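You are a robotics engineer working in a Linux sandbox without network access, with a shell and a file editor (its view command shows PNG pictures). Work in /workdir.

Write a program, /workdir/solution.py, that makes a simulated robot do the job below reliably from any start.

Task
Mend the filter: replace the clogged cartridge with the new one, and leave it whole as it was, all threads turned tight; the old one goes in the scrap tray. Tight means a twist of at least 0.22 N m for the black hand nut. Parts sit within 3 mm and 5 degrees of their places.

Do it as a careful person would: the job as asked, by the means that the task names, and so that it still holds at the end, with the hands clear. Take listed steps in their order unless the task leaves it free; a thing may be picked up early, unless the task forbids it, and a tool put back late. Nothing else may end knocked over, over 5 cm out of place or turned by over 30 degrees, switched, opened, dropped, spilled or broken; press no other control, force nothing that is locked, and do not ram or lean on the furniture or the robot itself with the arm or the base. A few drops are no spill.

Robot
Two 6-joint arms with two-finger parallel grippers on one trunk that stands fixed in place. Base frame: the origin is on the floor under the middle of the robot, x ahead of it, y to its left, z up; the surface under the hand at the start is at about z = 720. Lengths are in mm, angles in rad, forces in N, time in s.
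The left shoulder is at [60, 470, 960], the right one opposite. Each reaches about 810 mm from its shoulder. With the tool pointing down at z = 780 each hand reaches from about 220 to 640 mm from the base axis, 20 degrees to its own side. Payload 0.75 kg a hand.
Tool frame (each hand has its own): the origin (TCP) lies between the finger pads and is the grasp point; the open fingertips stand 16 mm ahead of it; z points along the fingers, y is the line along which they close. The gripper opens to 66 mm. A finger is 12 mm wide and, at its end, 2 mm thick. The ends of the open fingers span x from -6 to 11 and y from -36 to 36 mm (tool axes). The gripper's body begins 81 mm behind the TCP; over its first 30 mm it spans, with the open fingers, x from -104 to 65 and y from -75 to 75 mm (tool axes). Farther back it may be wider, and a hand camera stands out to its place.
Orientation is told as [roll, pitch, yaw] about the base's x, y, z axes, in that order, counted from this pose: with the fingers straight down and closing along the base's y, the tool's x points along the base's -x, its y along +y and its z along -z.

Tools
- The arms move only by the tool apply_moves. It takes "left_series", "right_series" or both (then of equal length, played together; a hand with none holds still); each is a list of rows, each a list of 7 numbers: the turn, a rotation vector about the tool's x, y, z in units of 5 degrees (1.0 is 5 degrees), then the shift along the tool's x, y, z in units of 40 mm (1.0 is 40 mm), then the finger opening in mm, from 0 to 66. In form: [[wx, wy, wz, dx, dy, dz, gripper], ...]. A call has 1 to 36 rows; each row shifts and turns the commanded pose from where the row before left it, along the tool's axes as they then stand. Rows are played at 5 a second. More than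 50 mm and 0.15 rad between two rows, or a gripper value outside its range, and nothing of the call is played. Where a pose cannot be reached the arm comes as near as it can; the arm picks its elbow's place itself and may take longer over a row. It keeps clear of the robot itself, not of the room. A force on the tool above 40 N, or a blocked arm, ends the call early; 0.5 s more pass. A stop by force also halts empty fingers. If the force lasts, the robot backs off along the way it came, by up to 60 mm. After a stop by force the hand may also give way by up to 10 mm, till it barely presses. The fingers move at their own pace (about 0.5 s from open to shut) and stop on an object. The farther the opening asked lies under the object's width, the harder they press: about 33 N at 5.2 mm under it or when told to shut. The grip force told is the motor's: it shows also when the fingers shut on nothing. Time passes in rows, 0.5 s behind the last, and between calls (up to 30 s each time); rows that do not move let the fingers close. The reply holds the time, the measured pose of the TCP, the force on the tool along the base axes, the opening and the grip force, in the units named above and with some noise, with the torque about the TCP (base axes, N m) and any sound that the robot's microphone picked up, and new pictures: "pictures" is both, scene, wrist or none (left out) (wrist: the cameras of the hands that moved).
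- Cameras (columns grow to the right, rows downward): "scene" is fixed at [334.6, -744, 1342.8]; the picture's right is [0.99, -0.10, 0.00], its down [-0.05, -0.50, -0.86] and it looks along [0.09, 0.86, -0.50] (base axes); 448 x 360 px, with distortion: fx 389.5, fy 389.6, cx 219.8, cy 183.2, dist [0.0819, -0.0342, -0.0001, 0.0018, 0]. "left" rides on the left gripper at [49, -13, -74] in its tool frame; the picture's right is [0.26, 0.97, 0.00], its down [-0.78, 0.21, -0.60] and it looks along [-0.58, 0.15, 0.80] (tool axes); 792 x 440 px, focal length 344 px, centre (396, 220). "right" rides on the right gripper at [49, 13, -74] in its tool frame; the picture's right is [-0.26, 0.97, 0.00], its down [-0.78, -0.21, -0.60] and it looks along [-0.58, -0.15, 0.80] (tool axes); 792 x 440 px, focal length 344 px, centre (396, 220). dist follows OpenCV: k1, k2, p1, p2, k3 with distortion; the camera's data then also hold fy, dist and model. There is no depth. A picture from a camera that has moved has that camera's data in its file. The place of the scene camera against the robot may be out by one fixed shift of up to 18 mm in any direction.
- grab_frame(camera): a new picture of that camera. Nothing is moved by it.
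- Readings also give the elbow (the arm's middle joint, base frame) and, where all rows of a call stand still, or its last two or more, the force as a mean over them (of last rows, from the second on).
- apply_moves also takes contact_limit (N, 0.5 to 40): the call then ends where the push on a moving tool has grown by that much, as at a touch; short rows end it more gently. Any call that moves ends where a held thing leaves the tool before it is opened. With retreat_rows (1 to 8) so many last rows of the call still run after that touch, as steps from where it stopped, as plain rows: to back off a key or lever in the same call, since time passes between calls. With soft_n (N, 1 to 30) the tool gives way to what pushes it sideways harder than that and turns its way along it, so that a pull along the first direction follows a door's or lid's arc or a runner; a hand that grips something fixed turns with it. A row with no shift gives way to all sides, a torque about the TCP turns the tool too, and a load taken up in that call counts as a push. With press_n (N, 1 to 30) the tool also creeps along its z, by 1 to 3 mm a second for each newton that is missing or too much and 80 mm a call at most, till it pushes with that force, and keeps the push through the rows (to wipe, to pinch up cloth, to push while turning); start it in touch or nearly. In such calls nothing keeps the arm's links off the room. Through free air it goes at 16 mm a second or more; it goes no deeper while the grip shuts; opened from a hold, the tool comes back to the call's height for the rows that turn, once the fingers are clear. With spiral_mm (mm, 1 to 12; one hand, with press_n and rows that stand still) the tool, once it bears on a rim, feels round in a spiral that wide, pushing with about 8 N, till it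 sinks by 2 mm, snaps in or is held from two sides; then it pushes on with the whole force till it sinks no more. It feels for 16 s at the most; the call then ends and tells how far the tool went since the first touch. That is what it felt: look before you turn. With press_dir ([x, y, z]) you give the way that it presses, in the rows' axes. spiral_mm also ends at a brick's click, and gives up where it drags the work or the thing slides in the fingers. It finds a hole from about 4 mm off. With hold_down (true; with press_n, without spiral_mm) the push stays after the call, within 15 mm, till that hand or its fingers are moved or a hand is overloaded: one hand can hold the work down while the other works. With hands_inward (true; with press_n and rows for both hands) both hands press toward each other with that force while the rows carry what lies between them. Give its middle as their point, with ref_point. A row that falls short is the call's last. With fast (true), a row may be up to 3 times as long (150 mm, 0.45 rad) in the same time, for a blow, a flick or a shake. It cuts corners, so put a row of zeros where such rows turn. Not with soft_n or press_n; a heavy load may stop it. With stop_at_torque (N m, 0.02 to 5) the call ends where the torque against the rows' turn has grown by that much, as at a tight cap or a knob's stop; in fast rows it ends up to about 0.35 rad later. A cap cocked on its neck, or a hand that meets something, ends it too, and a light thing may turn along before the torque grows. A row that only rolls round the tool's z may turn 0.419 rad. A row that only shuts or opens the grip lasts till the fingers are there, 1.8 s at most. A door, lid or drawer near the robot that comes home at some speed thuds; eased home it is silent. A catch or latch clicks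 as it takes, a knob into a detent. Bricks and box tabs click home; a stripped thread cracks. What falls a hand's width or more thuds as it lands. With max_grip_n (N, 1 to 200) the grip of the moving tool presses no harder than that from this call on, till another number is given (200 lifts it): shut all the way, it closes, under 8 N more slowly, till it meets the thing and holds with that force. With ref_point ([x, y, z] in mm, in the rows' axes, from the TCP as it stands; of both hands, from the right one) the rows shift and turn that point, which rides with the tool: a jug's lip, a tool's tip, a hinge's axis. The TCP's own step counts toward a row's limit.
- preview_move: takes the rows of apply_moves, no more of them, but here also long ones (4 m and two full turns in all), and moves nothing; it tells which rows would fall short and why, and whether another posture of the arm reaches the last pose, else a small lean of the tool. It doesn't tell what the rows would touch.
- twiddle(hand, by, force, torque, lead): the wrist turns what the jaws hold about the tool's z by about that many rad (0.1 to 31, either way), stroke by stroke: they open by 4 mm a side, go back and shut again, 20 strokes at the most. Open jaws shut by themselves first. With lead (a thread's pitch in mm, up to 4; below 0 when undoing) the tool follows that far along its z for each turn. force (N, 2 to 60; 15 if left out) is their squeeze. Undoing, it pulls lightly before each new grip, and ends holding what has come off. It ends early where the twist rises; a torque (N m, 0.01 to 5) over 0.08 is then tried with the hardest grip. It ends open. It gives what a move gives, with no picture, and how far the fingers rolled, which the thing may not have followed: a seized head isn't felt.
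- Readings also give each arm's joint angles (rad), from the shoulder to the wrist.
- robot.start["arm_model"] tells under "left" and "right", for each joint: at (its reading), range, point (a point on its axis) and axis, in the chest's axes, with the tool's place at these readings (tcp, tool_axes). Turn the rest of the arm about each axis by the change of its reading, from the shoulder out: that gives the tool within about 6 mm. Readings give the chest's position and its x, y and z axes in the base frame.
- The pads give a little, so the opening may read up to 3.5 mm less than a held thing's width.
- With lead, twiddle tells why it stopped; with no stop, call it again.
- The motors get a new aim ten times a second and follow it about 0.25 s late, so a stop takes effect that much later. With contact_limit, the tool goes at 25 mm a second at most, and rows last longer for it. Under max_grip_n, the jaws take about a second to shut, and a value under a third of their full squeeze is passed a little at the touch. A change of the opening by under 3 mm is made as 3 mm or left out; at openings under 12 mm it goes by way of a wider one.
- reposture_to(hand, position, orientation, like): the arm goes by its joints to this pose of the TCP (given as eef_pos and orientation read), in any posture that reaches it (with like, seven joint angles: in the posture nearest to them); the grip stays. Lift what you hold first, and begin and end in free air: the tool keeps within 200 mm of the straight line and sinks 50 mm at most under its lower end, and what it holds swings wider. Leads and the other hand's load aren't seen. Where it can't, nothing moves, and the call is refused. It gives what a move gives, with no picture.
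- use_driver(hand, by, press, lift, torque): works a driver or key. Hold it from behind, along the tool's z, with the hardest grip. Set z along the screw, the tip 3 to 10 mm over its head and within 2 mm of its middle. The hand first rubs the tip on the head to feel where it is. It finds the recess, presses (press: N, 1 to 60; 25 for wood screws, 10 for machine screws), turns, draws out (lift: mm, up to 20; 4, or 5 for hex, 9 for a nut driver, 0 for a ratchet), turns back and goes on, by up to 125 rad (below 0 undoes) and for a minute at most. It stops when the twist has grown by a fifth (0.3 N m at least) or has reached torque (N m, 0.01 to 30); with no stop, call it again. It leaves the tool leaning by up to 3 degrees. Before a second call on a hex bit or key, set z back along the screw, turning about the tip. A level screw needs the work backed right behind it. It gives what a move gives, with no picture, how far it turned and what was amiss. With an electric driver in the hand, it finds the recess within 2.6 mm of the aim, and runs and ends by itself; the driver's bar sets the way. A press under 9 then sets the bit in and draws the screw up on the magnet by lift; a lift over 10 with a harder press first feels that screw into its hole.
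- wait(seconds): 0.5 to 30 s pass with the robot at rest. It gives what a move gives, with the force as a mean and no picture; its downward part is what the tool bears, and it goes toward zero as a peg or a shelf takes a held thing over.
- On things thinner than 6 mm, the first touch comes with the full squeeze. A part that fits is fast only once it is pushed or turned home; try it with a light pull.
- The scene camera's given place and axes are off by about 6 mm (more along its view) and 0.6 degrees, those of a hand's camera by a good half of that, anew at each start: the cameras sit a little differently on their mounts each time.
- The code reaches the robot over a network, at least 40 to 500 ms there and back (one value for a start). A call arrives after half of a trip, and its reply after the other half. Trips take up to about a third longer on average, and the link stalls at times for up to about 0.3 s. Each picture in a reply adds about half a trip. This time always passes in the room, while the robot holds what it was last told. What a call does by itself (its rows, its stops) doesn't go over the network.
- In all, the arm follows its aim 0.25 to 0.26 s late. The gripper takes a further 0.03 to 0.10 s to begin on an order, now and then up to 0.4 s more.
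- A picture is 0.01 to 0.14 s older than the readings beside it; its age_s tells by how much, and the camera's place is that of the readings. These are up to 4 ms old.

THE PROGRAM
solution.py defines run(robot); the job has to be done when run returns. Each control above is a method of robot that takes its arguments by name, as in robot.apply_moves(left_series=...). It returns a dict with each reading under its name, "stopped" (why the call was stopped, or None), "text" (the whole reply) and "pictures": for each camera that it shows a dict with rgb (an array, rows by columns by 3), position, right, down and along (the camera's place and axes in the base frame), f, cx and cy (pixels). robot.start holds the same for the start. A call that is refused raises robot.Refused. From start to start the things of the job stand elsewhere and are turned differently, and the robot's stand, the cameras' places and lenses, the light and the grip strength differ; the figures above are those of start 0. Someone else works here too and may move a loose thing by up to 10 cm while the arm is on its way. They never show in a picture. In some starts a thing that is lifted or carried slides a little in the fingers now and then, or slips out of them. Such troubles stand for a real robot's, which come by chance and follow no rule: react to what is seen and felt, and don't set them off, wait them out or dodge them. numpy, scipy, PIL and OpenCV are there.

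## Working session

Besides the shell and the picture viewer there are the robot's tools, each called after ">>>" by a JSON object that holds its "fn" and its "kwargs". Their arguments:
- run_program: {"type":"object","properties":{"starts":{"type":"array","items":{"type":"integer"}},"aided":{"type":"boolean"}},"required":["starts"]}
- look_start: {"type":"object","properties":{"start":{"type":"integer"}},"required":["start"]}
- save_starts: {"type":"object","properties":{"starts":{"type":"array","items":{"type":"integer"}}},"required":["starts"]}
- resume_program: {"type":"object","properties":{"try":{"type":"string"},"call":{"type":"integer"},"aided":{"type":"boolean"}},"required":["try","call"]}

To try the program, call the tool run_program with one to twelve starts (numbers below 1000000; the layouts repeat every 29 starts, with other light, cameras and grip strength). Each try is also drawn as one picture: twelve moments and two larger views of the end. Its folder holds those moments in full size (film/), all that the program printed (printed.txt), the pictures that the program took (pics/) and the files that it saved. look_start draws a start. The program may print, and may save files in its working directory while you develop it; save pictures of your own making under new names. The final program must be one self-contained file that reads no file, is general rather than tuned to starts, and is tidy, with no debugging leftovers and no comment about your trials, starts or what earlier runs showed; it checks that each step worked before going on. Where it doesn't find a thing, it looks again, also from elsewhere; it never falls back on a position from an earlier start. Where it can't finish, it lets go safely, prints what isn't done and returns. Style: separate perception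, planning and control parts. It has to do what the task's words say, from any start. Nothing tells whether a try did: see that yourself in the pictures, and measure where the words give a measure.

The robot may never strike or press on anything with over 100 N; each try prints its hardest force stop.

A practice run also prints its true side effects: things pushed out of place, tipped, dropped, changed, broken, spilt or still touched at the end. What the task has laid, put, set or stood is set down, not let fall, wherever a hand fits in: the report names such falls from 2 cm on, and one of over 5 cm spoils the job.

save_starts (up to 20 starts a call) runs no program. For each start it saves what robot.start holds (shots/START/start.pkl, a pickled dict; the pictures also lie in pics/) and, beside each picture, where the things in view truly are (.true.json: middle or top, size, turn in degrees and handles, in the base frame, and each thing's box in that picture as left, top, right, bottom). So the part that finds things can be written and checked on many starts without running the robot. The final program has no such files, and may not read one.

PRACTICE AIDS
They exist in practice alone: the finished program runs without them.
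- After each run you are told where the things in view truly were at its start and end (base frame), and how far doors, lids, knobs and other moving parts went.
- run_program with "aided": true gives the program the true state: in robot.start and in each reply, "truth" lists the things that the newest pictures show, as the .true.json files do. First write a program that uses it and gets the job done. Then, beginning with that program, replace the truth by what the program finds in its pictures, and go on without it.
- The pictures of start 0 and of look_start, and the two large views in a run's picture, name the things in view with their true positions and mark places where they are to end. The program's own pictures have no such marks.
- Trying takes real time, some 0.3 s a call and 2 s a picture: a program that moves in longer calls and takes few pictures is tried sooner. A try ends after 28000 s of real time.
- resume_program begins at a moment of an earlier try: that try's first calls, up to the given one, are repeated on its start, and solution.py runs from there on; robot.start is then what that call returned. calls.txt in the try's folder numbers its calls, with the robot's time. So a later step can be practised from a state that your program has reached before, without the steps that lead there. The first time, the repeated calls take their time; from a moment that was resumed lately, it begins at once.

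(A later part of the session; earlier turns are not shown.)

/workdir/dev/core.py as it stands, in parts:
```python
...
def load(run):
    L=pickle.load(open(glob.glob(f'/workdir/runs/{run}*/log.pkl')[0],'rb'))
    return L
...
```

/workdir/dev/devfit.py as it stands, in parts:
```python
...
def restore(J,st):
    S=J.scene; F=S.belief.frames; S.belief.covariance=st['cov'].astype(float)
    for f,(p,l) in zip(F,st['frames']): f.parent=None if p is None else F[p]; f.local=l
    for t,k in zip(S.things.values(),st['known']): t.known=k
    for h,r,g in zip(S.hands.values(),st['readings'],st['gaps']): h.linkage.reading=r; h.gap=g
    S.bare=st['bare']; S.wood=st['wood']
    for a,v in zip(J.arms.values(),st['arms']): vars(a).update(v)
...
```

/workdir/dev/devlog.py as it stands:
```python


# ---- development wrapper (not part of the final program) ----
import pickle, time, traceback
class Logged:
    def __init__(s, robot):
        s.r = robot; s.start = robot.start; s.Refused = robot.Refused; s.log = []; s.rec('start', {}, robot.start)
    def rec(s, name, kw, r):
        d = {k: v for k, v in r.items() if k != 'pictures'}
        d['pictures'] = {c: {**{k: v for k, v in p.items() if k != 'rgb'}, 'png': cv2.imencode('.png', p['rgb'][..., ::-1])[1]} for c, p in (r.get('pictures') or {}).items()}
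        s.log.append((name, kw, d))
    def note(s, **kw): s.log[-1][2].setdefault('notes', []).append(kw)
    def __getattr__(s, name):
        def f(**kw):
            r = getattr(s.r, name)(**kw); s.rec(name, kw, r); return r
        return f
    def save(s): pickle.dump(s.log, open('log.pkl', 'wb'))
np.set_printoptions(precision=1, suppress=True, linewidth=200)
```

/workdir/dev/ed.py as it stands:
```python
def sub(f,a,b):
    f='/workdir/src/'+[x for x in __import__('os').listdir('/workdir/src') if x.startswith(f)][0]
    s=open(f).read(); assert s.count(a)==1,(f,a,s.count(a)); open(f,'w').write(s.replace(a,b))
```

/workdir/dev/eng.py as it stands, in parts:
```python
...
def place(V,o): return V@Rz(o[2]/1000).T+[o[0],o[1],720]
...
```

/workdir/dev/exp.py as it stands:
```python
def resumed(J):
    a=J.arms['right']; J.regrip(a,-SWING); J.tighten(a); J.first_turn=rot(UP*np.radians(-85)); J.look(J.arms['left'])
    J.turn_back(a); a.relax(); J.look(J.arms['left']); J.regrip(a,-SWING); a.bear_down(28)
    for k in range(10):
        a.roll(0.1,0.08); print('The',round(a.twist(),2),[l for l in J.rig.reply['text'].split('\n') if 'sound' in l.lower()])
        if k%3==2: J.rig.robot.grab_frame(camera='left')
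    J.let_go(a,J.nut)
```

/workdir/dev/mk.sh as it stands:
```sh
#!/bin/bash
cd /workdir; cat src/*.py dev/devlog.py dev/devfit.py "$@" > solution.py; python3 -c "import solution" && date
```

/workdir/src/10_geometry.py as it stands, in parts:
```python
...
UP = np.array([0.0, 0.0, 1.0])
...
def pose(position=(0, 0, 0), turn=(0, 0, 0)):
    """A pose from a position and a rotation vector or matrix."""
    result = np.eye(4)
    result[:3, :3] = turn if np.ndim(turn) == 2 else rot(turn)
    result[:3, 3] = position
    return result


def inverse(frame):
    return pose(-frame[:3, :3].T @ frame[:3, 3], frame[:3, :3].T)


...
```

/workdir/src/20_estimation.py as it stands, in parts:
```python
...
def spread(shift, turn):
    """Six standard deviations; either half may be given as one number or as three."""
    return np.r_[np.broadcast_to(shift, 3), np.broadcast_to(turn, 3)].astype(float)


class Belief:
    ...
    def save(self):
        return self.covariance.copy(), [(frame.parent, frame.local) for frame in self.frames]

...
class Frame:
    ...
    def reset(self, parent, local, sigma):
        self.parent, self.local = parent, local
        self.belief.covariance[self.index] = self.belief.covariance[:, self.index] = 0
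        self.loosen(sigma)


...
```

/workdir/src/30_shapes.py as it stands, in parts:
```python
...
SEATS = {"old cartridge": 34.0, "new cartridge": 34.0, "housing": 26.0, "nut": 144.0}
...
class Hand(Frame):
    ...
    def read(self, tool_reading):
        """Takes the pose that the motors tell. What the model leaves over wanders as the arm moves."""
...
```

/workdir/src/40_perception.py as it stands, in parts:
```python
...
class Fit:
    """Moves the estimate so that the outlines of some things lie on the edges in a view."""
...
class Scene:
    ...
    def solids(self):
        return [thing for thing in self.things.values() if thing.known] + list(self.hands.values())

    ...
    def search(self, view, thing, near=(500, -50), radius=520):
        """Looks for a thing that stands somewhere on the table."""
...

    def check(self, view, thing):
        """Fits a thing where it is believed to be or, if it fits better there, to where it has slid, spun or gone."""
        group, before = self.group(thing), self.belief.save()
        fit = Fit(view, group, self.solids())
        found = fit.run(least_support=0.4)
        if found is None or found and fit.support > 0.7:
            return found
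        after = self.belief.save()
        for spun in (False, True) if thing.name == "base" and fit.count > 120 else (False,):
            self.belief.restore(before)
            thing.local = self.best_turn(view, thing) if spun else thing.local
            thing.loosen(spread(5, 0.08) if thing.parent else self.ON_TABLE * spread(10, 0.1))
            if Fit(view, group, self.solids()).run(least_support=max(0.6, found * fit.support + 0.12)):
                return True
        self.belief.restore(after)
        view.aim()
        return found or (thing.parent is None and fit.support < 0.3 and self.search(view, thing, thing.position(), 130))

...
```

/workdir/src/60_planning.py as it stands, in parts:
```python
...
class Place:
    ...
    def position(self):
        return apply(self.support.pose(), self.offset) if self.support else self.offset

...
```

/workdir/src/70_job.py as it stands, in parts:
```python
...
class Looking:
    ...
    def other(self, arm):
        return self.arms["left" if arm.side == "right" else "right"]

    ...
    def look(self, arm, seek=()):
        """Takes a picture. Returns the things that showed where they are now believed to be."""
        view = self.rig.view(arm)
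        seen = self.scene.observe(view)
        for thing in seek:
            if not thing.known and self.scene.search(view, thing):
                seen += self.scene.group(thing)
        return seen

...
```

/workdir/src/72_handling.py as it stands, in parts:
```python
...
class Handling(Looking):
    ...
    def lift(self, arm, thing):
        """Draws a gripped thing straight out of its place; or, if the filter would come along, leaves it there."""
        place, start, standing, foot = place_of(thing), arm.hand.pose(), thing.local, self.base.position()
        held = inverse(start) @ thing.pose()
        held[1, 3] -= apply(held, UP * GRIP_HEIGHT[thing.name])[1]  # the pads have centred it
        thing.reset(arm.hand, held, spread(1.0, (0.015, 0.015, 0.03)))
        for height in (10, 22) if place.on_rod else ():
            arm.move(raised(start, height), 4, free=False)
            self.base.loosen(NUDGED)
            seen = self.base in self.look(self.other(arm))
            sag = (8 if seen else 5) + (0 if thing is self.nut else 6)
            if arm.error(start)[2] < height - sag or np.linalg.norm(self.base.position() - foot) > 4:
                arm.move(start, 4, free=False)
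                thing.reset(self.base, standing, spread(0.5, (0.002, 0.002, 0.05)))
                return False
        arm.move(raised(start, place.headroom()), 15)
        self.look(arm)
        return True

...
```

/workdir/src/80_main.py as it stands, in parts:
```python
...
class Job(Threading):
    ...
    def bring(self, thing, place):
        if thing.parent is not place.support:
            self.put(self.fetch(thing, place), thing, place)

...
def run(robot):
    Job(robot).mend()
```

```bash
cd /workdir && python3 dev/tr.py 029_start145 0 39 | cut -c1-135; cat runs/029_start145/trace.txt | cut -c1-150 | head -30
```

```text
0 start
1 r n2 roll 0.00 g52 pos [496.6 -142.1 888 ] F [2 0 -2.] Tz -0.03 q5 -2.56 gap 51.7 
2 r n1 roll -0.01 g52 pos [496.6 -142.1 888.1] F [4 3 -0.] Tz -0.02 q5 -2.57 gap 51.7 
3 look r rod [495.7 -139 720 ] y-62 t0 N [496 -139 878.] y96 t0 H [496 -139 805.] y-51 t0 est [496.2 -139.1] y-62 nh 0.5
4 r n2 roll 0.00 g0 pos [496.7 -142.2 888.2] F [3 3 -0.] Tz 0.01 q5 -2.57 gap 35.6 
5 r n5 roll 0.00 g0 pos [496.8 -142.3 888.2] F [-7 -5 11.] Tz 0.01 q5 -2.57 gap 35.6 
6 r n1 roll 0.07 g0 pos [496.9 -142.3 888.1] F [9 8 17.] Tz 0.06 q5 -2.51 gap 35.6 
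7 r n3 roll 0.20 g0 pos [496.9 -142.3 888.1] F [-5 -2 12.] Tz 0.05 q5 -2.31 gap 35.6 
8 r n3 roll 0.20 g0 pos [496.9 -142.2 888.1] F [-7 -5 11.] Tz 0.07 q5 -2.11 gap 35.6 
9 r n3 roll 0.20 g0 pos [496.9 -142.2 888.1] F [-5 -4 12.] Tz 0.09 q5 -1.91 gap 35.6 
10 r n3 roll 0.20 g0 pos [496.9 -142.2 888 ] F [2 2 14.] Tz 0.04 q5 -1.71 gap 35.6 
11 r n3 roll 0.20 g0 pos [496.9 -142.2 888 ] F [-6 -5 11.] Tz 0.05 q5 -1.51 gap 35.6 
12 r n1 roll -0.01 g0 pos [496.8 -142.1 888 ] F [-2 -3 -0.] Tz 0.04 q5 -1.51 gap 35.6 
13 look l rod [495.7 -139 720 ] y-62 t0 N [496 -139 878.] y35 t0 H [496 -139 805.] y-51 t0 est [496.1 -139.4] y-62 nh 0.3
14 r n5 roll 0.40 g0 pos [496.2 -142.5 888 ] F [6 4 0.] Tz 0.11 q5 -1.12 gap 35.6 
15 r n1 roll -0.01 g0 pos [496.2 -142.5 888 ] F [9 7 0.] Tz 0.03 q5 -1.12 gap 35.6 
16 look l rod [494.7 -139 720 ] y-62 t0 N [495 -140 878.] y13 t0 H [495 -139 805.] y-51 t0 est [495.6 -139.9] y-82 nh 0.3
17 r n2 roll 0.00 g52 pos [496.4 -142.6 888.1] F [-6 -5 -3.] Tz -0.02 q5 -1.12 gap 51.7 
18 r n4 roll -1.45 g52 pos [496.4 -142.6 888.2] F [-5 -4 -2.] Tz -0.01 q5 -2.56 gap 51.7 
19 look r rod [494.7 -139 720 ] y-62 t0 N [495 -140 878.] y13 t0 H [495 -139 805.] y-51 t0 est [495.5 -139.5] y-62 nh 0.6
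20 r n2 roll 0.00 g0 pos [496.4 -142.5 888.4] F [9 6 1.] Tz -0.01 q5 -2.56 gap 35.4 
21 r n5 roll 0.00 g0 pos [496.7 -142.6 888.3] F [-16 -12 24.] Tz 0.00 q5 -2.56 gap 35.4 
22 r n2 roll 0.10 g0 pos [496.7 -142.7 888.2] F [8 6 31.] Tz 0.05 q5 -2.48 gap 35.4 
23 r n2 roll 0.10 g0 pos [496.7 -142.7 888.2] F [0 -2 26.] Tz 0.04 q5 -2.37 gap 35.4 
24 r n2 roll 0.10 g0 pos [496.7 -142.7 888.2] F [-8 -7 24.] Tz 0.08 q5 -2.27 gap 35.4 
25 look l rod [494.7 -139 720 ] y-62 t0 N [495 -140 878.] y-4 t0 H [495 -139 805.] y-51 t0
26 r n2 roll 0.10 g0 pos [496.7 -142.7 888.2] F [-17 -13 21.] Tz 0.03 q5 -2.17 gap 35.4 
27 r n2 roll 0.10 g0 pos [496.7 -142.7 888.1] F [-9 -8 23.] Tz 0.07 q5 -2.07 gap 35.4 
28 r n2 roll 0.10 g0 pos [496.8 -142.8 888 ] F [11 8 31.] Tz 0.05 q5 -1.97 gap 35.4 
29 look l rod [494.7 -139 720 ] y-62 t0 N [495 -140 878.] y-21 t0 H [495 -139 805.] y-51 t0
30 r n2 roll 0.10 g0 pos [496.7 -142.8 888 ] F [0 -0 25.] Tz 0.10 q5 -1.87 gap 35.4 
31 r n2 roll 0.10 g0 pos [496.8 -142.8 887.9] F [2 1 29.] Tz 0.08 q5 -1.77 gap 35.4 
32 r n2 roll 0.10 g0 pos [496.8 -142.9 887.9] F [7 4 30.] Tz 0.07 q5 -1.67 gap 35.4 
33 look l rod [494.7 -139 720 ] y-62 t0 N [495 -140 878.] y-38 t0 H [495 -139 805.] y-51 t0
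34 r n2 roll 0.10 g0 pos [496.7 -142.9 887.9] F [-12 -8 24.] Tz 0.03 q5 -1.57 gap 35.4 
35 r n1 roll -0.00 g0 pos [497 -142.3 888.2] F [-19 -14 -2.] Tz -0.05 q5 -1.57 gap 35.4 
36 r n2 roll 0.00 g66 pos [497.4 -142.3 888.1] F [-7 -6 -3.] Tz 0.01 q5 -1.57 gap 66.0 
37 r n6 roll -0.00 g66 pos [497.1 -142.8 924.4] F [-4 -3 -3.] Tz 0.01 q5 -1.57 gap 66.0 
38 look r rod [494.7 -139 720 ] y-62 t0 N [495 -140 878.] y-44 t0 H [496 -139 805.] y-51 t0 est [495.7 -139.5] y-62 nh 0.5
#3 r base 407 0.54 3.1 | base 419 0.69 1.2 | tray 28 1.00 0.4
#4 t757 > tighten right
    < tighten False
#13 l base 95 0.79 0.7
#16 l base 71 0.60 0.6 | base NO 76 0.64 0.7
#19 r base NO 430 0.86 6.1 | base 429 0.87 4.3 | tray 28 0.96 0.4
The 0.05 []
The 0.05 []
The 0.09 []
The 0.04 []
The 0.08 []
The 0.05 []
The 0.1 []
The 0.08 []
The 0.07 []
The 0.03 []
#34 t788 > let_go right nut
#38 r base 444 0.86 2.1
```

```bash
cd /workdir && export OMP_NUM_THREADS=1 && sed -i 's/J.tighten(a);/print("The",J.do_up(a));/' dev/exp.py && dev/mk.sh dev/snapdata.py dev/full.py dev/exp.py
```

```text
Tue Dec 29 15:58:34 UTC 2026
```

>>> {"fn": "resume_program", "kwargs": {"try": "027_start145", "call": 441, "aided": true}}

```text
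start 145: the program ran to its end; ended at 816 s after 50 calls; force stops 0; side effects: none; picture: runs/030_start145/film.png
truly, at the start (base frame, mm): water filter base middle [504.0, -175.0, 797.0], turned -76.0 degrees; new cartridge middle [315.0, -67.0, 770.0], turned 46.0 degrees; clear filter housing middle [485.0, -136.0, 805.0], turned -76.0 degrees; black hand nut middle [485.0, -136.0, 877.0], turned -76.0 degrees; clogged cartridge middle [485.0, -136.0, 804.0], turned -76.0 degrees; filter scrap top [560.0, 190.0, 724.0], turned -87.0 degrees
truly, at the end (base frame, mm): water filter base middle [509.0, -176.0, 797.0], turned -80.0 degrees; new cartridge middle [493.0, -136.0, 804.0], turned -5.0 degrees; clear filter housing middle [493.0, -136.0, 805.0], turned -69.0 degrees; black hand nut middle [493.0, -136.0, 877.0], turned 64.0 degrees; clogged cartridge middle [565.0, 187.0, 774.0], turned -72.0 degrees; leaflet middle [829.0, -26.0, 853.0], turned -90.0 degrees; scrap tray middle [560.0, 190.0, 737.0], turned -87.0 degrees
settles [3 1] calls 51 t 816.2
#21 twist 0.40 | #22 twist 0.50 | The True | #34 twist 0.60 | The 0.6 [] | #35 twist 0.68 | The 0.68 [] | #36 twist 0.50 | The 0.5 [] | #38 twist 0.23 | The 0.23 [] | #39 twist 0.49 | The 0.49 [] | #40 twist 0.78 | The 0.78 [] | #42 twist 0.92 | The 0.92 [] | #43 twist 0.98 | The 0.98 [] | #44 twist 0.74 | The 0.74 [] | #46 twist 0.81 | The 0.81 []
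AT []
```

```bash
cd /workdir && python3 dev/tr.py 030_start145 10 51 | cut -c1-135; python3 - <<'E'
exec(open('/workdir/dev/core.py').read())
L=load('030_start145'); print(L[43][2]['text'][:900]); print([k for k in L[43][2]])
E
```

```text
10 look r rod [495.7 -139 720 ] y-62 t0 N [496 -139 877.] y159 t0 H [496 -139 805.] y-51 t0 est [495.9 -139.2] y-62 nh 0.0
11 r n2 roll 0.00 g0 pos [497.3 -142 888.1] F [1 1 -0.] Tz 0.00 q5 -2.57 gap 35.6 
12 r n5 roll 0.00 g0 pos [497.4 -142 888.1] F [-2 -1 9.] Tz 0.01 q5 -2.57 gap 35.6 
13 r n27 roll 5.20 g0 0.12 pos [497.5 -142.2 887.9] F [-8 -4 -0.] Tz -0.27 q5 -1.83 gap 35.6 stopped in row 5 (
14 r n1 roll 0.00 g0 pos [497.7 -142.4 888 ] F [-6 -5 0.] Tz -0.17 q5 -1.84 gap 35.6 
15 r n2 roll 0.00 g52 pos [497.9 -142.6 888 ] F [-6 -4 -0.] Tz -0.04 q5 -1.84 gap 51.7 
16 reposture_to
17 r n2 roll -0.73 g52 pos [498.2 -142.2 888 ] F [5 3 -0.] Tz 0.03 q5 -2.56 gap 51.7 
18 look r rod [496.7 -139 720 ] y-62 t0 N [496 -139 877.] y117 t0 H [496 -139 805.] y-51 t0 est [496.3 -139.3] y-62 nh 0.1
19 r n2 roll 0.00 g0 pos [498 -142.1 888 ] F [-2 -1 0.] Tz 0.02 q5 -2.57 gap 35.4 
20 r n5 roll 0.00 g0 pos [498.2 -142.2 888 ] F [-8 -6 10.] Tz 0.00 q5 -2.57 gap 35.4 
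21 r n1 roll 0.07 g0 pos [498.2 -142.2 888 ] F [-5 -5 12.] Tz 0.40 q5 -2.54 gap 35.4 
22 r n1 roll 0.06 g0 pos [498.2 -142.2 888 ] F [-6 -4 12.] Tz 0.50 q5 -2.48 gap 35.4 
23 r n1 roll -0.05 g0 pos [498.2 -142.1 888 ] F [0 -1 0.] Tz -0.01 q5 -2.48 gap 35.4 
24 look l rod [496.7 -139 720 ] y-62 t0 N [496 -139 877.] y112 t0 H [496 -139 805.] y-50 t0 est [496.2 -139.4] y-62 nh 0.1
25 r n6 roll 0.41 g0 pos [495.1 -138.7 888.3] F [-17 -12 -0.] Tz 0.16 q5 -2.10 gap 35.4 
26 r n1 roll -0.03 g0 pos [495.1 -138.8 888.2] F [8 6 1.] Tz 0.01 q5 -2.10 gap 35.4 
27 look l rod [493.6 -134.9 720 ] y-80 t0 N [494 -136 877.] y90 t0 H [493 -135 805.] y-69 t0 est [493.8 -136.2] y-81 nh 0.1
28 r n2 roll 0.00 g52 pos [495.3 -138.9 888.3] F [-6 -5 -2.] Tz 0.01 q5 -2.10 gap 52.3 
29 r n2 roll -0.47 g52 pos [495.5 -138.8 888.3] F [9 6 1.] Tz -0.02 q5 -2.56 gap 52.3 
30 look r rod [492.6 -134.9 720 ] y-80 t0 N [493 -136 877.] y90 t0 H [493 -135 805.] y-69 t0 est [493.2 -135.8] y-80 nh 0.2
31 r n4 roll 0.00 g52 pos [494.1 -137.7 888.2] F [3 1 -1.] Tz 0.04 q5 -2.56 gap 52.3 
32 r n2 roll 0.00 g0 pos [494.1 -138.6 888.3] F [9 6 2.] Tz 0.02 q5 -2.57 gap 35.6 
33 r n5 roll 0.00 g0 pos [494.3 -138.8 888.3] F [-14 -10 21.] Tz 0.01 q5 -2.57 gap 35.6 
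34 r n2 roll 0.10 g0 pos [494.3 -138.9 888.3] F [0 -1 25.] Tz 0.59 q5 -2.53 gap 35.6 
35 r n2 roll 0.10 g0 pos [494.3 -138.8 887.7] F [1 -1 25.] Tz 0.68 q5 -2.43 gap 35.6 
36 r n2 roll 0.10 g0 pos [494.1 -138.7 886.1] F [-10 -8 21.] Tz 0.50 q5 -2.32 gap 35.6 
37 look l rod [492.6 -134.9 720 ] y-80 t0 N [493 -136 877.] y85 t0 H [493 -135 805.] y-69 t0
38 r n2 roll 0.10 g0 pos [493.8 -138.6 884.2] F [-1 -2 21.] Tz 0.23 q5 -2.20 gap 35.1 
39 r n2 roll 0.10 g0 pos [493.6 -138.6 883.5] F [4 2 21.] Tz 0.50 q5 -2.12 gap 34.8 
40 r n2 roll 0.10 g0 pos [493.7 -138.5 881.3] F [14 8 23.] Tz 0.77 q5 -2.05 gap 34.1 
41 look l rod [492.6 -134.9 720 ] y-80 t0 N [493 -136 877.] y83 t0 H [493 -135 805.] y-69 t0
42 r n2 roll 0.10 g0 pos [493.7 -138.4 881.3] F [0 -1 20.] Tz 0.92 q5 -1.97 gap 34.1 
43 r n2 roll 0.10 g0 pos [493.7 -138.4 880.9] F [11 7 21.] Tz 0.98 q5 -1.87 gap 34.1 
44 r n2 roll 0.10 g0 pos [493.6 -138.4 880.7] F [-9 -8 17.] Tz 0.75 q5 -1.75 gap 34.3 
45 look l rod [492.6 -134.9 720 ] y-80 t0 N [493 -136 877.] y69 t0 H [493 -135 805.] y-69 t0
46 r n2 roll 0.10 g0 pos [493.6 -138.4 880.7] F [4 0 19.] Tz 0.81 q5 -1.66 gap 34.3 
47 r n1 roll -0.10 g0 pos [493.6 -138.2 880.7] F [-14 -11 -0.] Tz -0.11 q5 -1.66 gap 34.3 
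48 r n2 roll 0.00 g66 pos [493.9 -139.5 881.6] F [-4 -4 -0.] Tz 0.00 q5 -1.66 gap 66.0 
49 r n6 roll 0.01 g66 pos [493 -139.7 916.9] F [0 0 -4.] Tz 0.00 q5 -1.66 gap 66.0 
50 look r rod [492.6 -134.9 720 ] y-80 t0 N [493 -136 877.] y64 t0 H [493 -136 805.] y-69 t0 est [493.1 -135.8] y-80 nh 0.2
clock: 809.1
left_eef_pos: [340.6, 14.6, 1082.5]
left_orientation: [0.068, -0.705, -1.024]
left_ft_force: [0.4, -0.1, -0.8]
left_wrist_torque: [-0.03, 0.0, -0.03]
left_finger_gap: 66.0
left_finger_force: 0.0
left_joint angles: [1.049, 0.159, 0.0, 1.454, -0.113, 0.829, 0.094]
left_elbow: [112.8, 378.0, 1247.0]
right_eef_pos: [493.7, -138.4, 880.9]
right_orientation: [0.047, -0.009, 2.527]
right_ft_force: [10.6, 7.4, 21.2]
right_wrist_torque: [-0.03, 0.21, 0.98]
right_finger_gap: 34.1
right_finger_force: 26.1
right_joint angles: [0.654, 0.81, 0.0, 0.906, -0.005, 1.473, -1.874]
right_elbow: [264.9, -313.1, 1124.1]
right joints allow a turn about the tool's z of: [4.712, -1.222]
chest position: [-0.4, -0.0, 960.0]
chest axes: [[1.0, 0.0, 0.0003], [0.0, 1.0, -0.0001], [-0.0003, 0.0001, 1.0]]
['stopped', 'text', 'clock', 'left_eef_pos', 'left_orientation', 'left_ft_force', 'left_wrist_torque', 'left_finger_gap', 'left_finger_force', 'left_joint angles', 'left_elbow', 'right_eef_pos', 'right_orientation', 'right_ft_force', 'right_wrist_torque', 'right_finger_gap', 'right_finger_force', 'right_joint angles', 'right_elbow', "right joints allow a turn about the tool's z of", 'chest position', 'chest axes', 'truth', 'pictures']
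```

```bash
cd /workdir && export OMP_NUM_THREADS=1 && python3 dev/fake.py 0 5 2>&1 | cut -c1-200 | tail -5; dev/mk.sh dev/full.py
```

```text
0 nut r0.00 ->(399,-359) hou r0.15 ->(539,-380) old r0.15 ->(380,50) old l0.15 ->tray new r0.15 ->base hou r0.15 ->base nut r0.00 ->base | calls 223 rows 1611 looks 93 cpu 5
   slide ('left', np.float64(0.45), [-0.79, 0.87, 1.06, 0.47, 1.08, -1.39], array([-30.5,  23.3,   0. ]))
   slide ('left', np.float64(0.45), [-0.8, 0.74, 1.32, 0.51, 0.97, -1.47], array([ 30.5, -23.3,  -0. ]))
The filter is mended.
5 bas l0.45 ->(495,137) nut l0.00 ->(380,280) hou l0.15 ->(340,70) old l0.15 ->tray new l0.45 ->base hou l0.15 ->base nut l0.00 ->base bas l0.45 ->(526,114) | calls 227 rows 1612 looks 93 cpu 5
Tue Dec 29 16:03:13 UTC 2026
```

>>> {"fn": "run_program", "kwargs": {"starts": [1016,1018,1019,1021,1022,1023,1024,1025]}}

```text
start 1016: the program ran to its end; ended at 867 s after 421 calls; force stops 0; side effects: none; picture: runs/031_start1016/film.png
truly, at the start (base frame, mm): water filter base middle [436.0, -91.0, 797.0], turned -118.0 degrees; new cartridge middle [578.0, -118.0, 770.0], turned 101.0 degrees; clear filter housing middle [448.0, -49.0, 805.0], turned -118.0 degrees; black hand nut middle [448.0, -49.0, 877.0], turned -118.0 degrees; clogged cartridge middle [448.0, -49.0, 804.0], turned -118.0 degrees; filter scrap top [610.0, 140.0, 724.0], turned -87.0 degrees
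truly, at the end (base frame, mm): water filter base middle [438.0, -93.0, 797.0], turned -118.0 degrees; new cartridge middle [450.0, -51.0, 804.0], turned 103.0 degrees; clear filter housing middle [450.0, -51.0, 805.0], turned -126.0 degrees; black hand nut middle [450.0, -51.0, 877.0], turned 72.0 degrees; clogged cartridge middle [613.0, 140.0, 774.0], turned -92.0 degrees; filter scrap top [610.0, 140.0, 724.0], turned -87.0 degrees
settles [23 12  5  4  2] calls 422 t 866.4
< height_over 0.58 | < height_over 0.58 | < height_over 0.42 | #400 twist 0.47 | The filter is mended.
AT []

start 1018: the program ran to its end; ended at 781 s after 437 calls; force stops 0; side effects: none; picture: runs/031_start1018/film.png
truly, at the start (base frame, mm): water filter base middle [388.0, -73.0, 797.0], turned -86.0 degrees; new cartridge middle [464.0, -263.0, 770.0], turned -143.0 degrees; clear filter housing middle [376.0, -31.0, 805.0], turned -86.0 degrees; black hand nut middle [376.0, -31.0, 877.0], turned -86.0 degrees; clogged cartridge middle [376.0, -31.0, 804.0], turned -86.0 degrees; filter scrap top [560.0, 140.0, 724.0], turned -87.0 degrees; scrap tray middle [560.0, 140.0, 737.0], turned -87.0 degrees
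truly, at the end (base frame, mm): water filter base middle [388.0, -78.0, 797.0], turned -85.0 degrees; new cartridge middle [375.0, -36.0, 804.0], turned -139.0 degrees; clear filter housing middle [374.0, -36.0, 805.0], turned -88.0 degrees; black hand nut middle [375.0, -36.0, 877.0], turned 110.0 degrees; clogged cartridge middle [561.0, 138.0, 774.0], turned -44.0 degrees; filter scrap top [560.0, 140.0, 724.0], turned -87.0 degrees
settles [15 12  4  5  1  6] calls 438 t 781.0
< height_over 0.40 | < height_over 1.44 | < height_over 0.54 | #427 twist 0.40 | #428 twist 0.50 | The filter is mended.
AT []

start 1019: the program ran to its end; ended at 680 s after 397 calls; force stops 0; side effects: none; picture: runs/031_start1019/film.png
truly, at the start (base frame, mm): water filter base middle [435.0, 21.0, 797.0], turned -98.0 degrees; new cartridge middle [541.0, -156.0, 770.0], turned -56.0 degrees; clear filter housing middle [432.0, 65.0, 805.0], turned -98.0 degrees; black hand nut middle [432.0, 65.0, 877.0], turned -98.0 degrees; clogged cartridge middle [432.0, 65.0, 804.0], turned -98.0 degrees; filter scrap top [560.0, 290.0, 724.0], turned -87.0 degrees; scrap tray middle [560.0, 290.0, 737.0], turned -87.0 degrees
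truly, at the end (base frame, mm): water filter base middle [431.0, 25.0, 797.0], turned -105.0 degrees; new cartridge middle [433.0, 69.0, 804.0], turned -36.0 degrees; clear filter housing middle [434.0, 68.0, 805.0], turned -110.0 degrees; black hand nut middle [434.0, 69.0, 877.0], turned 49.0 degrees; clogged cartridge middle [563.0, 289.0, 774.0], turned -70.0 degrees; filter scrap top [560.0, 290.0, 724.0], turned -87.0 degrees; scrap tray middle [560.0, 290.0, 737.0], turned -87.0 degrees
settles [24  7  7  0  2  3] calls 398 t 680.0
< height_over 0.41 | < height_over 0.03 | < height_over -0.4 | #389 twist 0.30 | #390 twist 0.51 | The filter is mended.
AT []

start 1021: the program ran to its end; ended at 746 s after 440 calls; force stops 0; side effects: none; picture: runs/031_start1021/film.png
truly, at the start (base frame, mm): water filter base middle [465.0, 19.0, 797.0], turned -78.0 degrees; new cartridge middle [453.0, -216.0, 770.0], turned -22.0 degrees; clear filter housing middle [447.0, 59.0, 805.0], turned -78.0 degrees; black hand nut middle [447.0, 59.0, 877.0], turned -78.0 degrees; clogged cartridge middle [447.0, 59.0, 804.0], turned -78.0 degrees; filter scrap top [510.0, 290.0, 724.0], turned -87.0 degrees; scrap tray middle [510.0, 290.0, 737.0], turned -87.0 degrees
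truly, at the end (base frame, mm): water filter base middle [469.0, 33.0, 797.0], turned -86.0 degrees; new cartridge middle [457.0, 75.0, 804.0], turned -127.0 degrees; clear filter housing middle [457.0, 74.0, 805.0], turned -94.0 degrees; black hand nut middle [457.0, 75.0, 877.0], turned 106.0 degrees; clogged cartridge middle [512.0, 290.0, 774.0], turned -54.0 degrees; filter scrap top [510.0, 290.0, 724.0], turned -87.0 degrees; scrap tray middle [510.0, 290.0, 737.0], turned -87.0 degrees
settles [23 10  5  5  0  3] calls 441 t 746.2
< height_over 0.19 | Trouble: the housing is not seen | < height_over 0.18 | < height_over -0.0 | #416 twist 0.32 | #417 twist 0.45 | The filter is mended.
AT ['#257']

start 1022: the program ran to its end; ended at 682 s after 383 calls; force stops 0; side effects: none; picture: runs/031_start1022/film.png
truly, at the start (base frame, mm): water filter base middle [396.0, 7.0, 797.0], turned -113.0 degrees; new cartridge middle [539.0, -143.0, 770.0], turned 178.0 degrees; clear filter housing middle [405.0, 50.0, 805.0], turned -113.0 degrees; black hand nut middle [405.0, 50.0, 877.0], turned -113.0 degrees; clogged cartridge middle [405.0, 50.0, 804.0], turned -113.0 degrees; filter scrap top [510.0, 240.0, 724.0], turned -87.0 degrees; scrap tray middle [510.0, 240.0, 737.0], turned -87.0 degrees
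truly, at the end (base frame, mm): water filter base middle [398.0, 8.0, 797.0], turned -115.0 degrees; new cartridge middle [408.0, 51.0, 804.0], turned -166.0 degrees; clear filter housing middle [408.0, 51.0, 805.0], turned -122.0 degrees; black hand nut middle [408.0, 51.0, 877.0], turned 58.0 degrees; clogged cartridge middle [513.0, 239.0, 774.0], turned -86.0 degrees; filter scrap top [510.0, 240.0, 724.0], turned -87.0 degrees; scrap tray middle [510.0, 240.0, 737.0], turned -87.0 degrees
settles [31  6  1  2  0  2] calls 384 t 682.3
< height_over 0.49 | < height_over 0.49 | < height_over -0.0 | #374 twist 0.33 | #375 twist 0.49 | The filter is mended.
AT []

start 1023: the program ran to its end; ended at 691 s after 406 calls; force stops 0; side effects: none; picture: runs/031_start1023/film.png
truly, at the start (base frame, mm): water filter base middle [425.0, -204.0, 797.0], turned -60.0 degrees; new cartridge middle [616.0, -230.0, 770.0], turned -1.0 degrees; clear filter housing middle [396.0, -172.0, 805.0], turned -60.0 degrees; black hand nut middle [396.0, -172.0, 877.0], turned -60.0 degrees; clogged cartridge middle [396.0, -172.0, 804.0], turned -60.0 degrees; filter scrap top [560.0, 140.0, 724.0], turned -87.0 degrees; scrap tray middle [560.0, 140.0, 737.0], turned -87.0 degrees
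truly, at the end (base frame, mm): water filter base middle [433.0, -201.0, 797.0], turned -53.0 degrees; new cartridge middle [400.0, -173.0, 804.0], turned 40.0 degrees; clear filter housing middle [400.0, -173.0, 805.0], turned -49.0 degrees; black hand nut middle [400.0, -172.0, 877.0], turned 88.0 degrees; clogged cartridge middle [563.0, 140.0, 774.0], turned 27.0 degrees; filter scrap top [560.0, 140.0, 724.0], turned -87.0 degrees
settles [36  9  0  0  0  1] calls 407 t 691.1
Trouble: the old cartridge does not come off | Trouble: the old cartridge does not come off | < height_over 0.77 | < height_over 0.76 | < height_over 0.33 | #353 twist 0.14 | #360 twist 0.13 | #397 twist 0.32 | #398 twist 0.41 | #399 twist 0.51 | The filter is mended.
AT ['#169', '#191']

start 1024: the program ran to its end; ended at 751 s after 386 calls; force stops 0; side effects: none; picture: runs/031_start1024/film.png
truly, at the start (base frame, mm): water filter base middle [440.0, -132.0, 797.0], turned -73.0 degrees; new cartridge middle [688.0, -212.0, 770.0], turned 33.0 degrees; clear filter housing middle [419.0, -94.0, 805.0], turned -73.0 degrees; black hand nut middle [419.0, -94.0, 877.0], turned -73.0 degrees; clogged cartridge middle [419.0, -94.0, 804.0], turned -73.0 degrees; filter scrap top [610.0, 190.0, 724.0], turned -87.0 degrees; scrap tray middle [610.0, 190.0, 737.0], turned -87.0 degrees
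truly, at the end (base frame, mm): water filter base middle [444.0, -129.0, 797.0], turned -59.0 degrees; new cartridge middle [414.0, -98.0, 804.0], turned 161.0 degrees; clear filter housing middle [415.0, -97.0, 805.0], turned -59.0 degrees; black hand nut middle [415.0, -97.0, 877.0], turned 107.0 degrees; clogged cartridge middle [613.0, 190.0, 774.0], turned -37.0 degrees
settles [25  7  5  2  0  2] calls 387 t 750.5
< height_over -0.1 | < height_over 0.86 | < height_over 0.62 | #379 twist 0.66 | The filter is mended.
AT []

start 1025: the program ran to its end; ended at 680 s after 406 calls; force stops 0; side effects: none; picture: runs/031_start1025/film.png
truly, at the start (base frame, mm): water filter base middle [414.0, 44.0, 797.0], turned -68.0 degrees; new cartridge middle [599.0, -105.0, 770.0], turned 66.0 degrees; clear filter housing middle [390.0, 81.0, 805.0], turned -68.0 degrees; black hand nut middle [390.0, 81.0, 877.0], turned -68.0 degrees; clogged cartridge middle [390.0, 81.0, 804.0], turned -68.0 degrees; filter scrap top [610.0, 140.0, 724.0], turned -87.0 degrees; scrap tray middle [610.0, 140.0, 737.0], turned -87.0 degrees
truly, at the end (base frame, mm): water filter base middle [414.0, 44.0, 797.0], turned -69.0 degrees; new cartridge middle [391.0, 80.0, 804.0], turned 87.0 degrees; clear filter housing middle [391.0, 80.0, 805.0], turned -69.0 degrees; black hand nut middle [391.0, 80.0, 877.0], turned 91.0 degrees; clogged cartridge middle [612.0, 139.0, 774.0], turned -50.0 degrees; filter scrap top [610.0, 140.0, 724.0], turned -87.0 degrees
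settles [27 10  4  1  0  1] calls 407 t 679.8
< height_over 0.68 | Trouble: the housing has slipped out of the fingers | < height_over 0.21 | < height_over -0.0 | #399 twist 0.45 | The filter is mended.
AT ['#247']
```

```bash
cd /workdir && python3 dev/tr.py 031_start1025 236 262 | cut -c1-110; grep -n -A14 -B6 "^Trouble" runs/031_start1025/trace.txt | cut -c1-190; echo; python3 dev/tr.py 031_start1023 158 196 | cut -c1-110;  grep -B5 "^Trouble" runs/031_start1023/trace.txt | cut -c1-220
```

```text
236 look r est [390.3 81.1] y-68 nh 576.0
237 r n21 roll 0.32 g66 pos [270.8 -318.9 1063.7] F [-1 -1 -1.] Tz 0.00 q5 0.06 gap 66.0 
238 reposture_to
239 l n18 roll -0.65 g66 pos [511.8 383.1 931.9] F [5 0 2.] Tz 0.01 q5 0.04 gap 66.0 
240 look l est [390.3 81.1] y-68 nh 576.0
241 l n6 roll -0.01 g66 pos [520.7 381.6 868.2] F [-5 1 -1.] Tz -0.04 q5 0.03 gap 66.0 
242 look l est [390.3 81.1] y-68 nh 576.0
243 l n4 roll -0.00 g66 pos [521.9 381 866.4] F [-9 1 -2.] Tz -0.04 q5 0.04 gap 66.0 
244 l n6 roll 0.00 g66 pos [525.7 380.8 843.1] F [4 -0 0.] Tz 0.01 q5 0.04 gap 66.0 
245 l n7 roll -0.00 g66 pos [528.5 380.4 813.1] F [2 0 -1.] Tz 0.06 q5 0.04 gap 66.0 
246 l n2 roll 0.00 g0 pos [528.6 380.7 813.2] F [0 1 0.] Tz 0.06 q5 0.04 gap 58.7 
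247 l n7 roll 0.00 g0 pos [526.8 380.1 857.9] F [-5 1 -1.] Tz -0.01 q5 0.04 gap 0.0 stopped in row 7 (
248 reposture_to
249 l n2 roll 0.00 g66 pos [527.3 380.3 858 ] F [1 0 0.] Tz 0.00 q5 0.04 gap 66.0 
250 l n8 roll 0.01 g66 pos [517.7 381.2 927 ] F [9 -2 1.] Tz -0.02 q5 0.04 gap 66.0 
251 reposture_to
252 r n2 roll 0.00 g66 pos [271.1 -319 1063.8] F [1 2 1.] Tz -0.02 q5 0.06 gap 66.0 
253 l n13 roll 0.02 g66 pos [344.6 370.3 1080.1] F [-6 2 -4.] Tz -0.01 q5 0.17 gap 66.0 
254 look l est [390.4 81.2] y-69 nh 576.0
255 reposture_to
256 l n12 roll -0.01 g66 pos [510.1 380.7 931.7] F [1 0 0.] Tz -0.04 q5 0.04 gap 66.0 
257 look l est [390.4 81.2] y-69 nh 576.0
258 l n6 roll -0.01 g66 pos [519.7 381.5 865.9] F [7 -1 0.] Tz 0.00 q5 0.04 gap 66.0 
259 look l est [390.4 81.3] y-69 nh 576.0
260 l n6 roll -0.00 g66 pos [523.8 380.5 844.5] F [0 -0 -0.] Tz -0.03 q5 0.03 gap 66.0 
261 l n7 roll -0.00 g66 pos [527.5 380.6 812.9] F [-7 1 -2.] Tz 0.03 q5 0.04 gap 66.0 
104-#236 t401 > take housing 
105-#236 t401 > approach left housing 
106-#240 l hous 184 0.94 0.5 | tray 84 0.51 0.4 | tray 80 0.69 0.6
107-#242 l hous 224 0.90 0.4 | tray 51 0.71 0.4
108-    < approach True
109-#246 t420 > lift left housing
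110:Trouble: the housing has slipped out of the fingers
111-#247 t423 > recover 
112-#254 l base 245 0.84 0.8 | nut 44 0.91 0.3 | tray 34 0.71 1.0 | hous 83 0.86 0.8
113-#254 t432 > take housing 
114-#254 t432 > approach left housing 
115-#257 l hous 186 0.94 0.3 | tray 79 0.67 0.9 | tray NO 79 0.70 0.3
116-#259 l hous 228 0.89 0.4 | tray 49 0.81 0.3
117-    < approach True
118-#262 t444 > lift left housing
119-#264 l hous 182 0.83 0.5 | tray 47 0.96 0.5   [hous [140.  298.   42.8] lean 0.6]
120-    < lift True
121-#264 t446 > carry left housing 
122-#266 l base 62 0.84 0.5 | hous 179 0.79 0.8 | tray 141 0.74 2.4   [hous [ -2.    0.2 170.8] lean 0.1]
123-#268 r base 211 0.88 0.3 | hous 39 0.92 0.6 | nut 26 0.88 0.4 | tray 90 0.81 0.8   [hous [ -1.6   0.9 171.1] lean 0.1]
124-#268 t456 > mount left housing 

158 l n4 roll -0.01 g66 pos [374 -142.1 861.4] F [-2 6 1.] Tz -0.13 q5 1.08 gap 65.9 
159 l n6 roll 0.01 g66 pos [387.1 -153.1 846.4] F [-3 8 1.] Tz 0.03 q5 0.99 gap 65.9 
160 l n6 roll 0.00 g66 pos [404 -168.6 830.8] F [-7 19 4.] Tz -0.22 q5 0.88 gap 65.9 
161 l n4 roll -0.00 g66 pos [403.9 -167.8 829 ] F [-3 13 2.] Tz -0.17 q5 0.88 gap 65.9 
162 r n8 roll -0.08 g66 pos [209.5 -300.6 965.9] F [-1 -0 4.] Tz -0.08 q5 0.37 gap 65.9 
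163 look r est [403.8 -170.7] y-53 nh 576.0
164 l n2 roll 0.00 g0 pos [403.8 -168 829.7] F [-8 20 3.] Tz -0.23 q5 0.88 gap 42.9 
165 l n6 roll -0.01 g0 pos [402.6 -167.4 830.1] F [6 -14 -6.] Tz 0.03 q5 0.87 gap 42.9 
166 look r est [403.8 -170.6] y-53 nh 576.0
167 l n9 roll 0.00 g0 pos [401.6 -165.8 835.6] F [0 -1 -7.] Tz -0.21 q5 0.82 gap 42.9 
168 look r est [403.9 -170.5] y-53 nh 576.0
169 l n5 roll -0.00 g0 pos [403.3 -167.3 829.8] F [-1 2 2.] Tz 0.08 q5 0.88 gap 42.9 
170 reposture_to
171 l n2 roll 0.00 g66 pos [403.3 -167.3 829.8] F [-1 2 1.] Tz 0.00 q5 0.88 gap 65.9 
172 l n8 roll -0.00 g66 pos [361.2 -128.5 863.4] F [0 -1 -5.] Tz -0.27 q5 1.14 gap 65.9 
173 reposture_to
174 r n2 roll 0.00 g66 pos [209.4 -301.1 964.8] F [2 1 1.] Tz -0.03 q5 0.37 gap 65.9 
175 r n8 roll 0.08 g66 pos [267.5 -323.8 1059.1] F [2 0 1.] Tz 0.05 q5 0.04 gap 65.9 
176 reposture_to
177 l n5 roll 0.02 g66 pos [334.8 -105.6 893.7] F [2 -10 -4.] Tz 0.21 q5 1.23 gap 65.9 
178 look l est [403.9 -170.7] y-53 nh 576.0
179 l n6 roll 0.00 g66 pos [373.2 -139.5 859.5] F [-4 12 1.] Tz -0.24 q5 1.07 gap 65.9 
180 look l est [404 -170.7] y-53 nh 576.0
181 l n4 roll -0.00 g66 pos [373.6 -141 860.4] F [-2 1 0.] Tz 0.19 q5 1.07 gap 65.9 
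182 l n6 roll 0.00 g66 pos [387.9 -153.2 846.2] F [-0 1 2.] Tz 0.21 q5 0.99 gap 65.9 
183 l n6 roll 0.00 g66 pos [403.6 -168.8 830.4] F [-3 6 1.] Tz 0.09 q5 0.87 gap 65.9 
184 r n7 roll -0.09 g66 pos [204.8 -301.6 1010.8] F [1 -2 2.] Tz 0.01 q5 0.30 gap 65.9 
185 look r est [404.1 -170.7] y-53 nh 576.0
186 l n2 roll 0.00 g0 pos [403.9 -168.9 830.5] F [-0 4 2.] Tz 0.02 q5 0.88 gap 42.9 
187 l n6 roll -0.01 g0 pos [403.3 -168 830.7] F [3 -6 -4.] Tz -0.11 q5 0.85 gap 42.9 
188 look r est [404.3 -170.6] y-53 nh 576.0
189 l n9 roll 0.00 g0 pos [400.7 -167.7 836.2] F [4 -7 -8.] Tz -0.19 q5 0.82 gap 42.9 
190 look r est [404.4 -170.5] y-53 nh 576.0
191 l n5 roll -0.00 g0 pos [403.7 -168.6 831 ] F [-5 14 0.] Tz -0.17 q5 0.87 gap 42.9 
192 reposture_to
193 l n2 roll 0.00 g66 pos [403 -169.3 831.3] F [-1 4 0.] Tz -0.16 q5 0.86 gap 65.9 
194 l n8 roll -0.00 g66 pos [362.6 -130.4 868.1] F [2 -5 -4.] Tz -0.21 q5 1.13 gap 65.9 
195 reposture_to
#163 r base 167 0.89 0.6 | hous 101 0.88 0.6 | nut 74 0.71 0.8
#164 t298 > lift left old cartridge
#166 r base 111 0.95 0.5 | hous 101 0.89 0.4 | nut 74 0.71 0.5 | old 62 0.75 1.2   [old  [-1.2  0.4 34.4] lean 0.5]
#168 r base 110 0.95 0.4 | hous 103 0.88 0.3 | nut 73 0.72 0.5 | old 61 0.42 1.5 | old 63 0.61 0.9   [old  [-2.   0.4 39.5] lean 2.1]
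    < lift False
Trouble: the old cartridge does not come off
--
#185 r base 150 0.88 0.8 | hous 103 0.92 0.3 | nut 59 0.71 0.3 | new 24 0.85 0.7
#186 t329 > lift left old cartridge
#188 r base 100 0.97 0.4 | hous 104 0.93 0.4 | nut 59 0.71 0.2 | old 55 0.73 0.6 | new 24 0.89 0.6   [old  [-1.7  0.6 34.4] lean 0.1]
#190 r base 101 0.99 0.2 | hous 104 0.92 0.3 | nut 59 0.71 0.2 | old 54 0.44 0.5 | old 56 0.80 1.1 | new 24 0.89 0.6   [old  [-6.2 -2.5 40.6] lean 2.1]
    < lift False
Trouble: the old cartridge does not come off
```

```bash
cd /workdir && python3 dev/tr.py 031_start1023 196 232 | cut -c1-110; python3 - <<'E'
exec(open('/workdir/dev/core.py').read())
L=load('031_start1025'); d=L[247][2]; print(d['stopped']); print([l for l in d['text'].split('\n') if not l.startswith(('left_','right','chest'))]); print(np.array(L[247][1]['left_series']).round(2)[:,3:6]*40)
E
grep -n -B5 -A8 "^Trouble" runs/031_start1021/trace.txt | cut -c1-170
```

```text
196 r n2 roll 0.00 g66 pos [204.8 -301.5 1010.5] F [0 -2 -1.] Tz 0.04 q5 0.30 gap 65.9 
197 r n7 roll 0.09 g66 pos [267.9 -323.8 1057.7] F [2 0 0.] Tz 0.01 q5 0.03 gap 65.9 
198 reposture_to
199 l n5 roll 0.00 g66 pos [334.4 -106.7 896 ] F [1 -2 -4.] Tz -0.22 q5 1.22 gap 65.9 
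200 look l est [404.3 -170.8] y-53 nh 576.0
201 l n6 roll -0.00 g66 pos [373.8 -140.8 860.7] F [-1 5 1.] Tz 0.10 q5 1.07 gap 65.9 
202 look l est [404.3 -170.8] y-53 nh 576.0
203 l n4 roll -0.01 g66 pos [373.9 -142.6 861.1] F [-1 5 1.] Tz -0.21 q5 1.07 gap 65.9 
204 l n6 roll 0.01 g66 pos [388 -153.7 845.9] F [0 -1 1.] Tz 0.26 q5 0.99 gap 65.9 
205 l n6 roll 0.00 g66 pos [403.9 -169.2 829.6] F [-1 2 1.] Tz 0.03 q5 0.87 gap 65.9 
206 r n7 roll -0.09 g66 pos [204.9 -301.2 1011.3] F [1 1 3.] Tz 0.01 q5 0.29 gap 65.9 
207 look r est [404.2 -170.8] y-53 nh 576.0
208 l n2 roll 0.00 g0 pos [404.3 -169.2 830 ] F [-5 14 2.] Tz -0.23 q5 0.87 gap 42.9 
209 l n6 roll -0.00 g0 pos [403.4 -168.8 830.2] F [6 -18 -6.] Tz 0.16 q5 0.85 gap 42.9 
210 look r est [404.2 -170.7] y-53 nh 576.0
211 l n9 roll 0.00 g0 pos [402.9 -166.8 838.2] F [4 -8 -6.] Tz -0.03 q5 0.82 gap 42.9 
212 look r est [404.2 -170.6] y-53 nh 576.0
213 l n12 roll 0.01 g0 pos [402.6 -171.2 953.8] F [-4 8 -6.] Tz -0.09 q5 0.57 gap 42.9 
214 look l est [404.2 -170.7] y-53 nh 576.0
215 reposture_to
216 r n7 roll 0.09 g66 pos [267.7 -324.3 1057.8] F [2 -0 0.] Tz 0.02 q5 0.04 gap 65.9 
217 reposture_to
218 l n20 roll -0.97 g0 pos [562.6 144.7 958.1] F [1 -1 -1.] Tz -0.01 q5 1.51 gap 42.9 
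219 look l est [404.2 -170.7] y-53 nh 576.0
220 r n12 roll -0.25 g66 pos [294.2 -104.4 1051.8] F [-2 -5 -4.] Tz 0.00 q5 0.22 gap 65.9 
221 look r est [404.2 -170.7] y-53 nh 576.0
222 l n8 roll -0.01 g0 pos [560.8 146.5 840.4] F [-11 11 -1.] Tz -0.22 q5 1.74 gap 42.9 
223 look l est [404.2 -170.7] y-53 nh 576.0
224 l n7 roll -0.00 g0 pos [561.2 146.5 802.2] F [-6 6 0.] Tz -0.08 q5 1.79 gap 42.9 
225 l n4 roll -0.00 g0 pos [562.2 145.7 798.8] F [-12 13 1.] Tz -0.21 q5 1.79 gap 42.9 
226 l n4 roll -0.00 g0 pos [562.2 145.4 797.3] F [-7 8 1.] Tz -0.17 q5 1.80 gap 42.9 
227 l n6 roll -0.00 g0 pos [562.8 145.2 797.1] F [-2 2 1.] Tz -0.23 q5 1.80 gap 42.9 
228 l n1 roll 0.01 g0 pos [562.8 145.3 797.2] F [-0 -0 0.] Tz 0.21 q5 1.80 gap 42.9 
229 l n2 roll 0.00 g66 pos [562.8 145.2 797.2] F [0 -1 0.] Tz 0.20 q5 1.80 gap 65.9 
230 l n7 roll 0.00 g66 pos [526 117 828.9] F [3 -4 -3.] Tz -0.04 q5 1.81 gap 65.9 
231 look l est [404.1 -170.7] y-53 nh 576.0
stopped in row 7 (left hand): the held thing left the tool; the commanded pose is now the measured one
['clock: 422.7', "left joints allow a turn about the tool's z of: [2.967, -2.967]", 'stopped in row 7 (left hand): the held thing left the tool; the commanded pose is now the measured one']
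[[ -4.4  -1.2 -18. ]
 [ -1.6  -0.8 -11.6]
 [ -1.6  -0.4 -11.2]
 [ -1.6  -0.4 -11.2]
 [  0.    0.    0. ]
 [  0.    0.    0. ]
 [  3.6   0.4   7.2]]
110-#250 r base 225 0.91 1.0 | tray 95 0.88 1.1
111-#250 t428 > take housing 
112-#250 t428 > approach left housing 
113-#255 l base 313 0.81 1.1 | hous 193 0.95 1.0
114-#257 l base 267 0.86 0.7 | hous NO 180 0.04 0.4 | hous NO 150 0.04 3.2
115:Trouble: the housing is not seen
116-#257 t440 > recover 
117-#264 l base 135 0.68 0.2 | base NO 134 0.69 0.2 | base NO 134 0.69 0.2 | nut 47 0.91 0.5 | tray 191 0.76 0.7 | hous NO 28 0.14 0.7 | hous NO 28 0.25 0.4 | hous 28 0.3
118-#267 r base 187 0.80 0.5 | tray 110 0.94 0.5 | hous NO 64 0.23 0.2 | hous 109 0.84 0.3 | hous NO 64 0.22 0.7 | hous NO 64 0.23 0.7
119-#267 t457 > take housing 
120-#267 t457 > approach left housing 
121-#271 l base 288 0.82 1.2 | hous 191 0.96 1.2
122-#273 l base 209 0.90 0.7 | hous 251 0.85 1.5
123-    < approach True
```

```bash
cd /workdir && export OMP_NUM_THREADS=1 && cp -r src bak/src_1229f && cat > /tmp/e.py <<'E'
exec(open('/workdir/dev/ed.py').read())
sub('72','''        for height in (10, 22) if place.on_rod else ():
''','''        heights, sags = ((10, 22), (8, 5)) if thing is self.nut else ((20, 42), (26, 18))
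        for height in heights if place.on_rod else ():
''')
sub('72','''            seen = self.base in self.look(self.other(arm))
            sag = (8 if seen else 5) + (0 if thing is self.nut else 6)
''','''            sag = sags[0] if self.base in self.look(self.other(arm)) else sags[1]
''')
sub('40','''    def check(self, view, thing):''','''    def search_rod(self, view, thing):
        """Looks whether a part that was lost over the rod has slid down it."""
        base, saved = self.things["base"], self.belief.save()
        local = inverse(base.pose()) @ thing.pose()
        if thing.name in SEATS and base.known and np.hypot(*local[:2, 3]) < 40:
            thing.reset(base, pose(UP * (SEATS[thing.name] + 3), local[:3, :3]), spread((1, 1, 5), (0.01, 0.01, 0.3)))
            thing.known = bool(Fit(view, [thing], self.solids()).run(least_support=0.62))
            if not thing.known:
                self.belief.restore(saved)
        return thing.known

    def check(self, view, thing):''')
sub('70','''            if not thing.known and self.scene.search(view, thing):''','''            if not thing.known and (self.scene.search_rod(view, thing) or self.scene.search(view, thing)):''')
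sub('80','''        if thing.parent is not place.support:
''','''        if thing.parent is not place.support or thing.position()[2] - place.position()[2] > 3:
''')
E
python3 /tmp/e.py; grep -E "> (take|lift|carry|mount|set_down|start_thread|undo|park)" runs/031_start1022/trace.txt | cut -c1-50 | paste -sd'|'
```

```text
#53 t115 > undo left|#108 t218 > lift left nut|#114 t226 > park left nut |#114 t226 > carry left nut |#117 t236 > set_down left nut |#127 t252 > take housing|#137 t269 > lift left housing|#143 t278 > park left housing |#143 t278 > carry left housing |#147 t287 > set_down left housing |#158 t304 > take old cartridge |#168 t322 > lift left old cartridge|#174 t331 > carry left old cartridge |#177 t338 > set_down left old cartridge |#188 t355 > take new cartridge |#200 t377 > lift right new cartridge|#202 t379 > carry right new cartridge |#207 t389 > mount right new cartridge |#242 t435 > take housing |#252 t454 > lift left housing|#254 t456 > carry left housing |#258 t466 > mount left housing |#283 t500 > start_thread |#283 t500 > take nut |#292 t517 > lift left nut|#294 t519 > carry left nut |#299 t531 > mount left nut 
```

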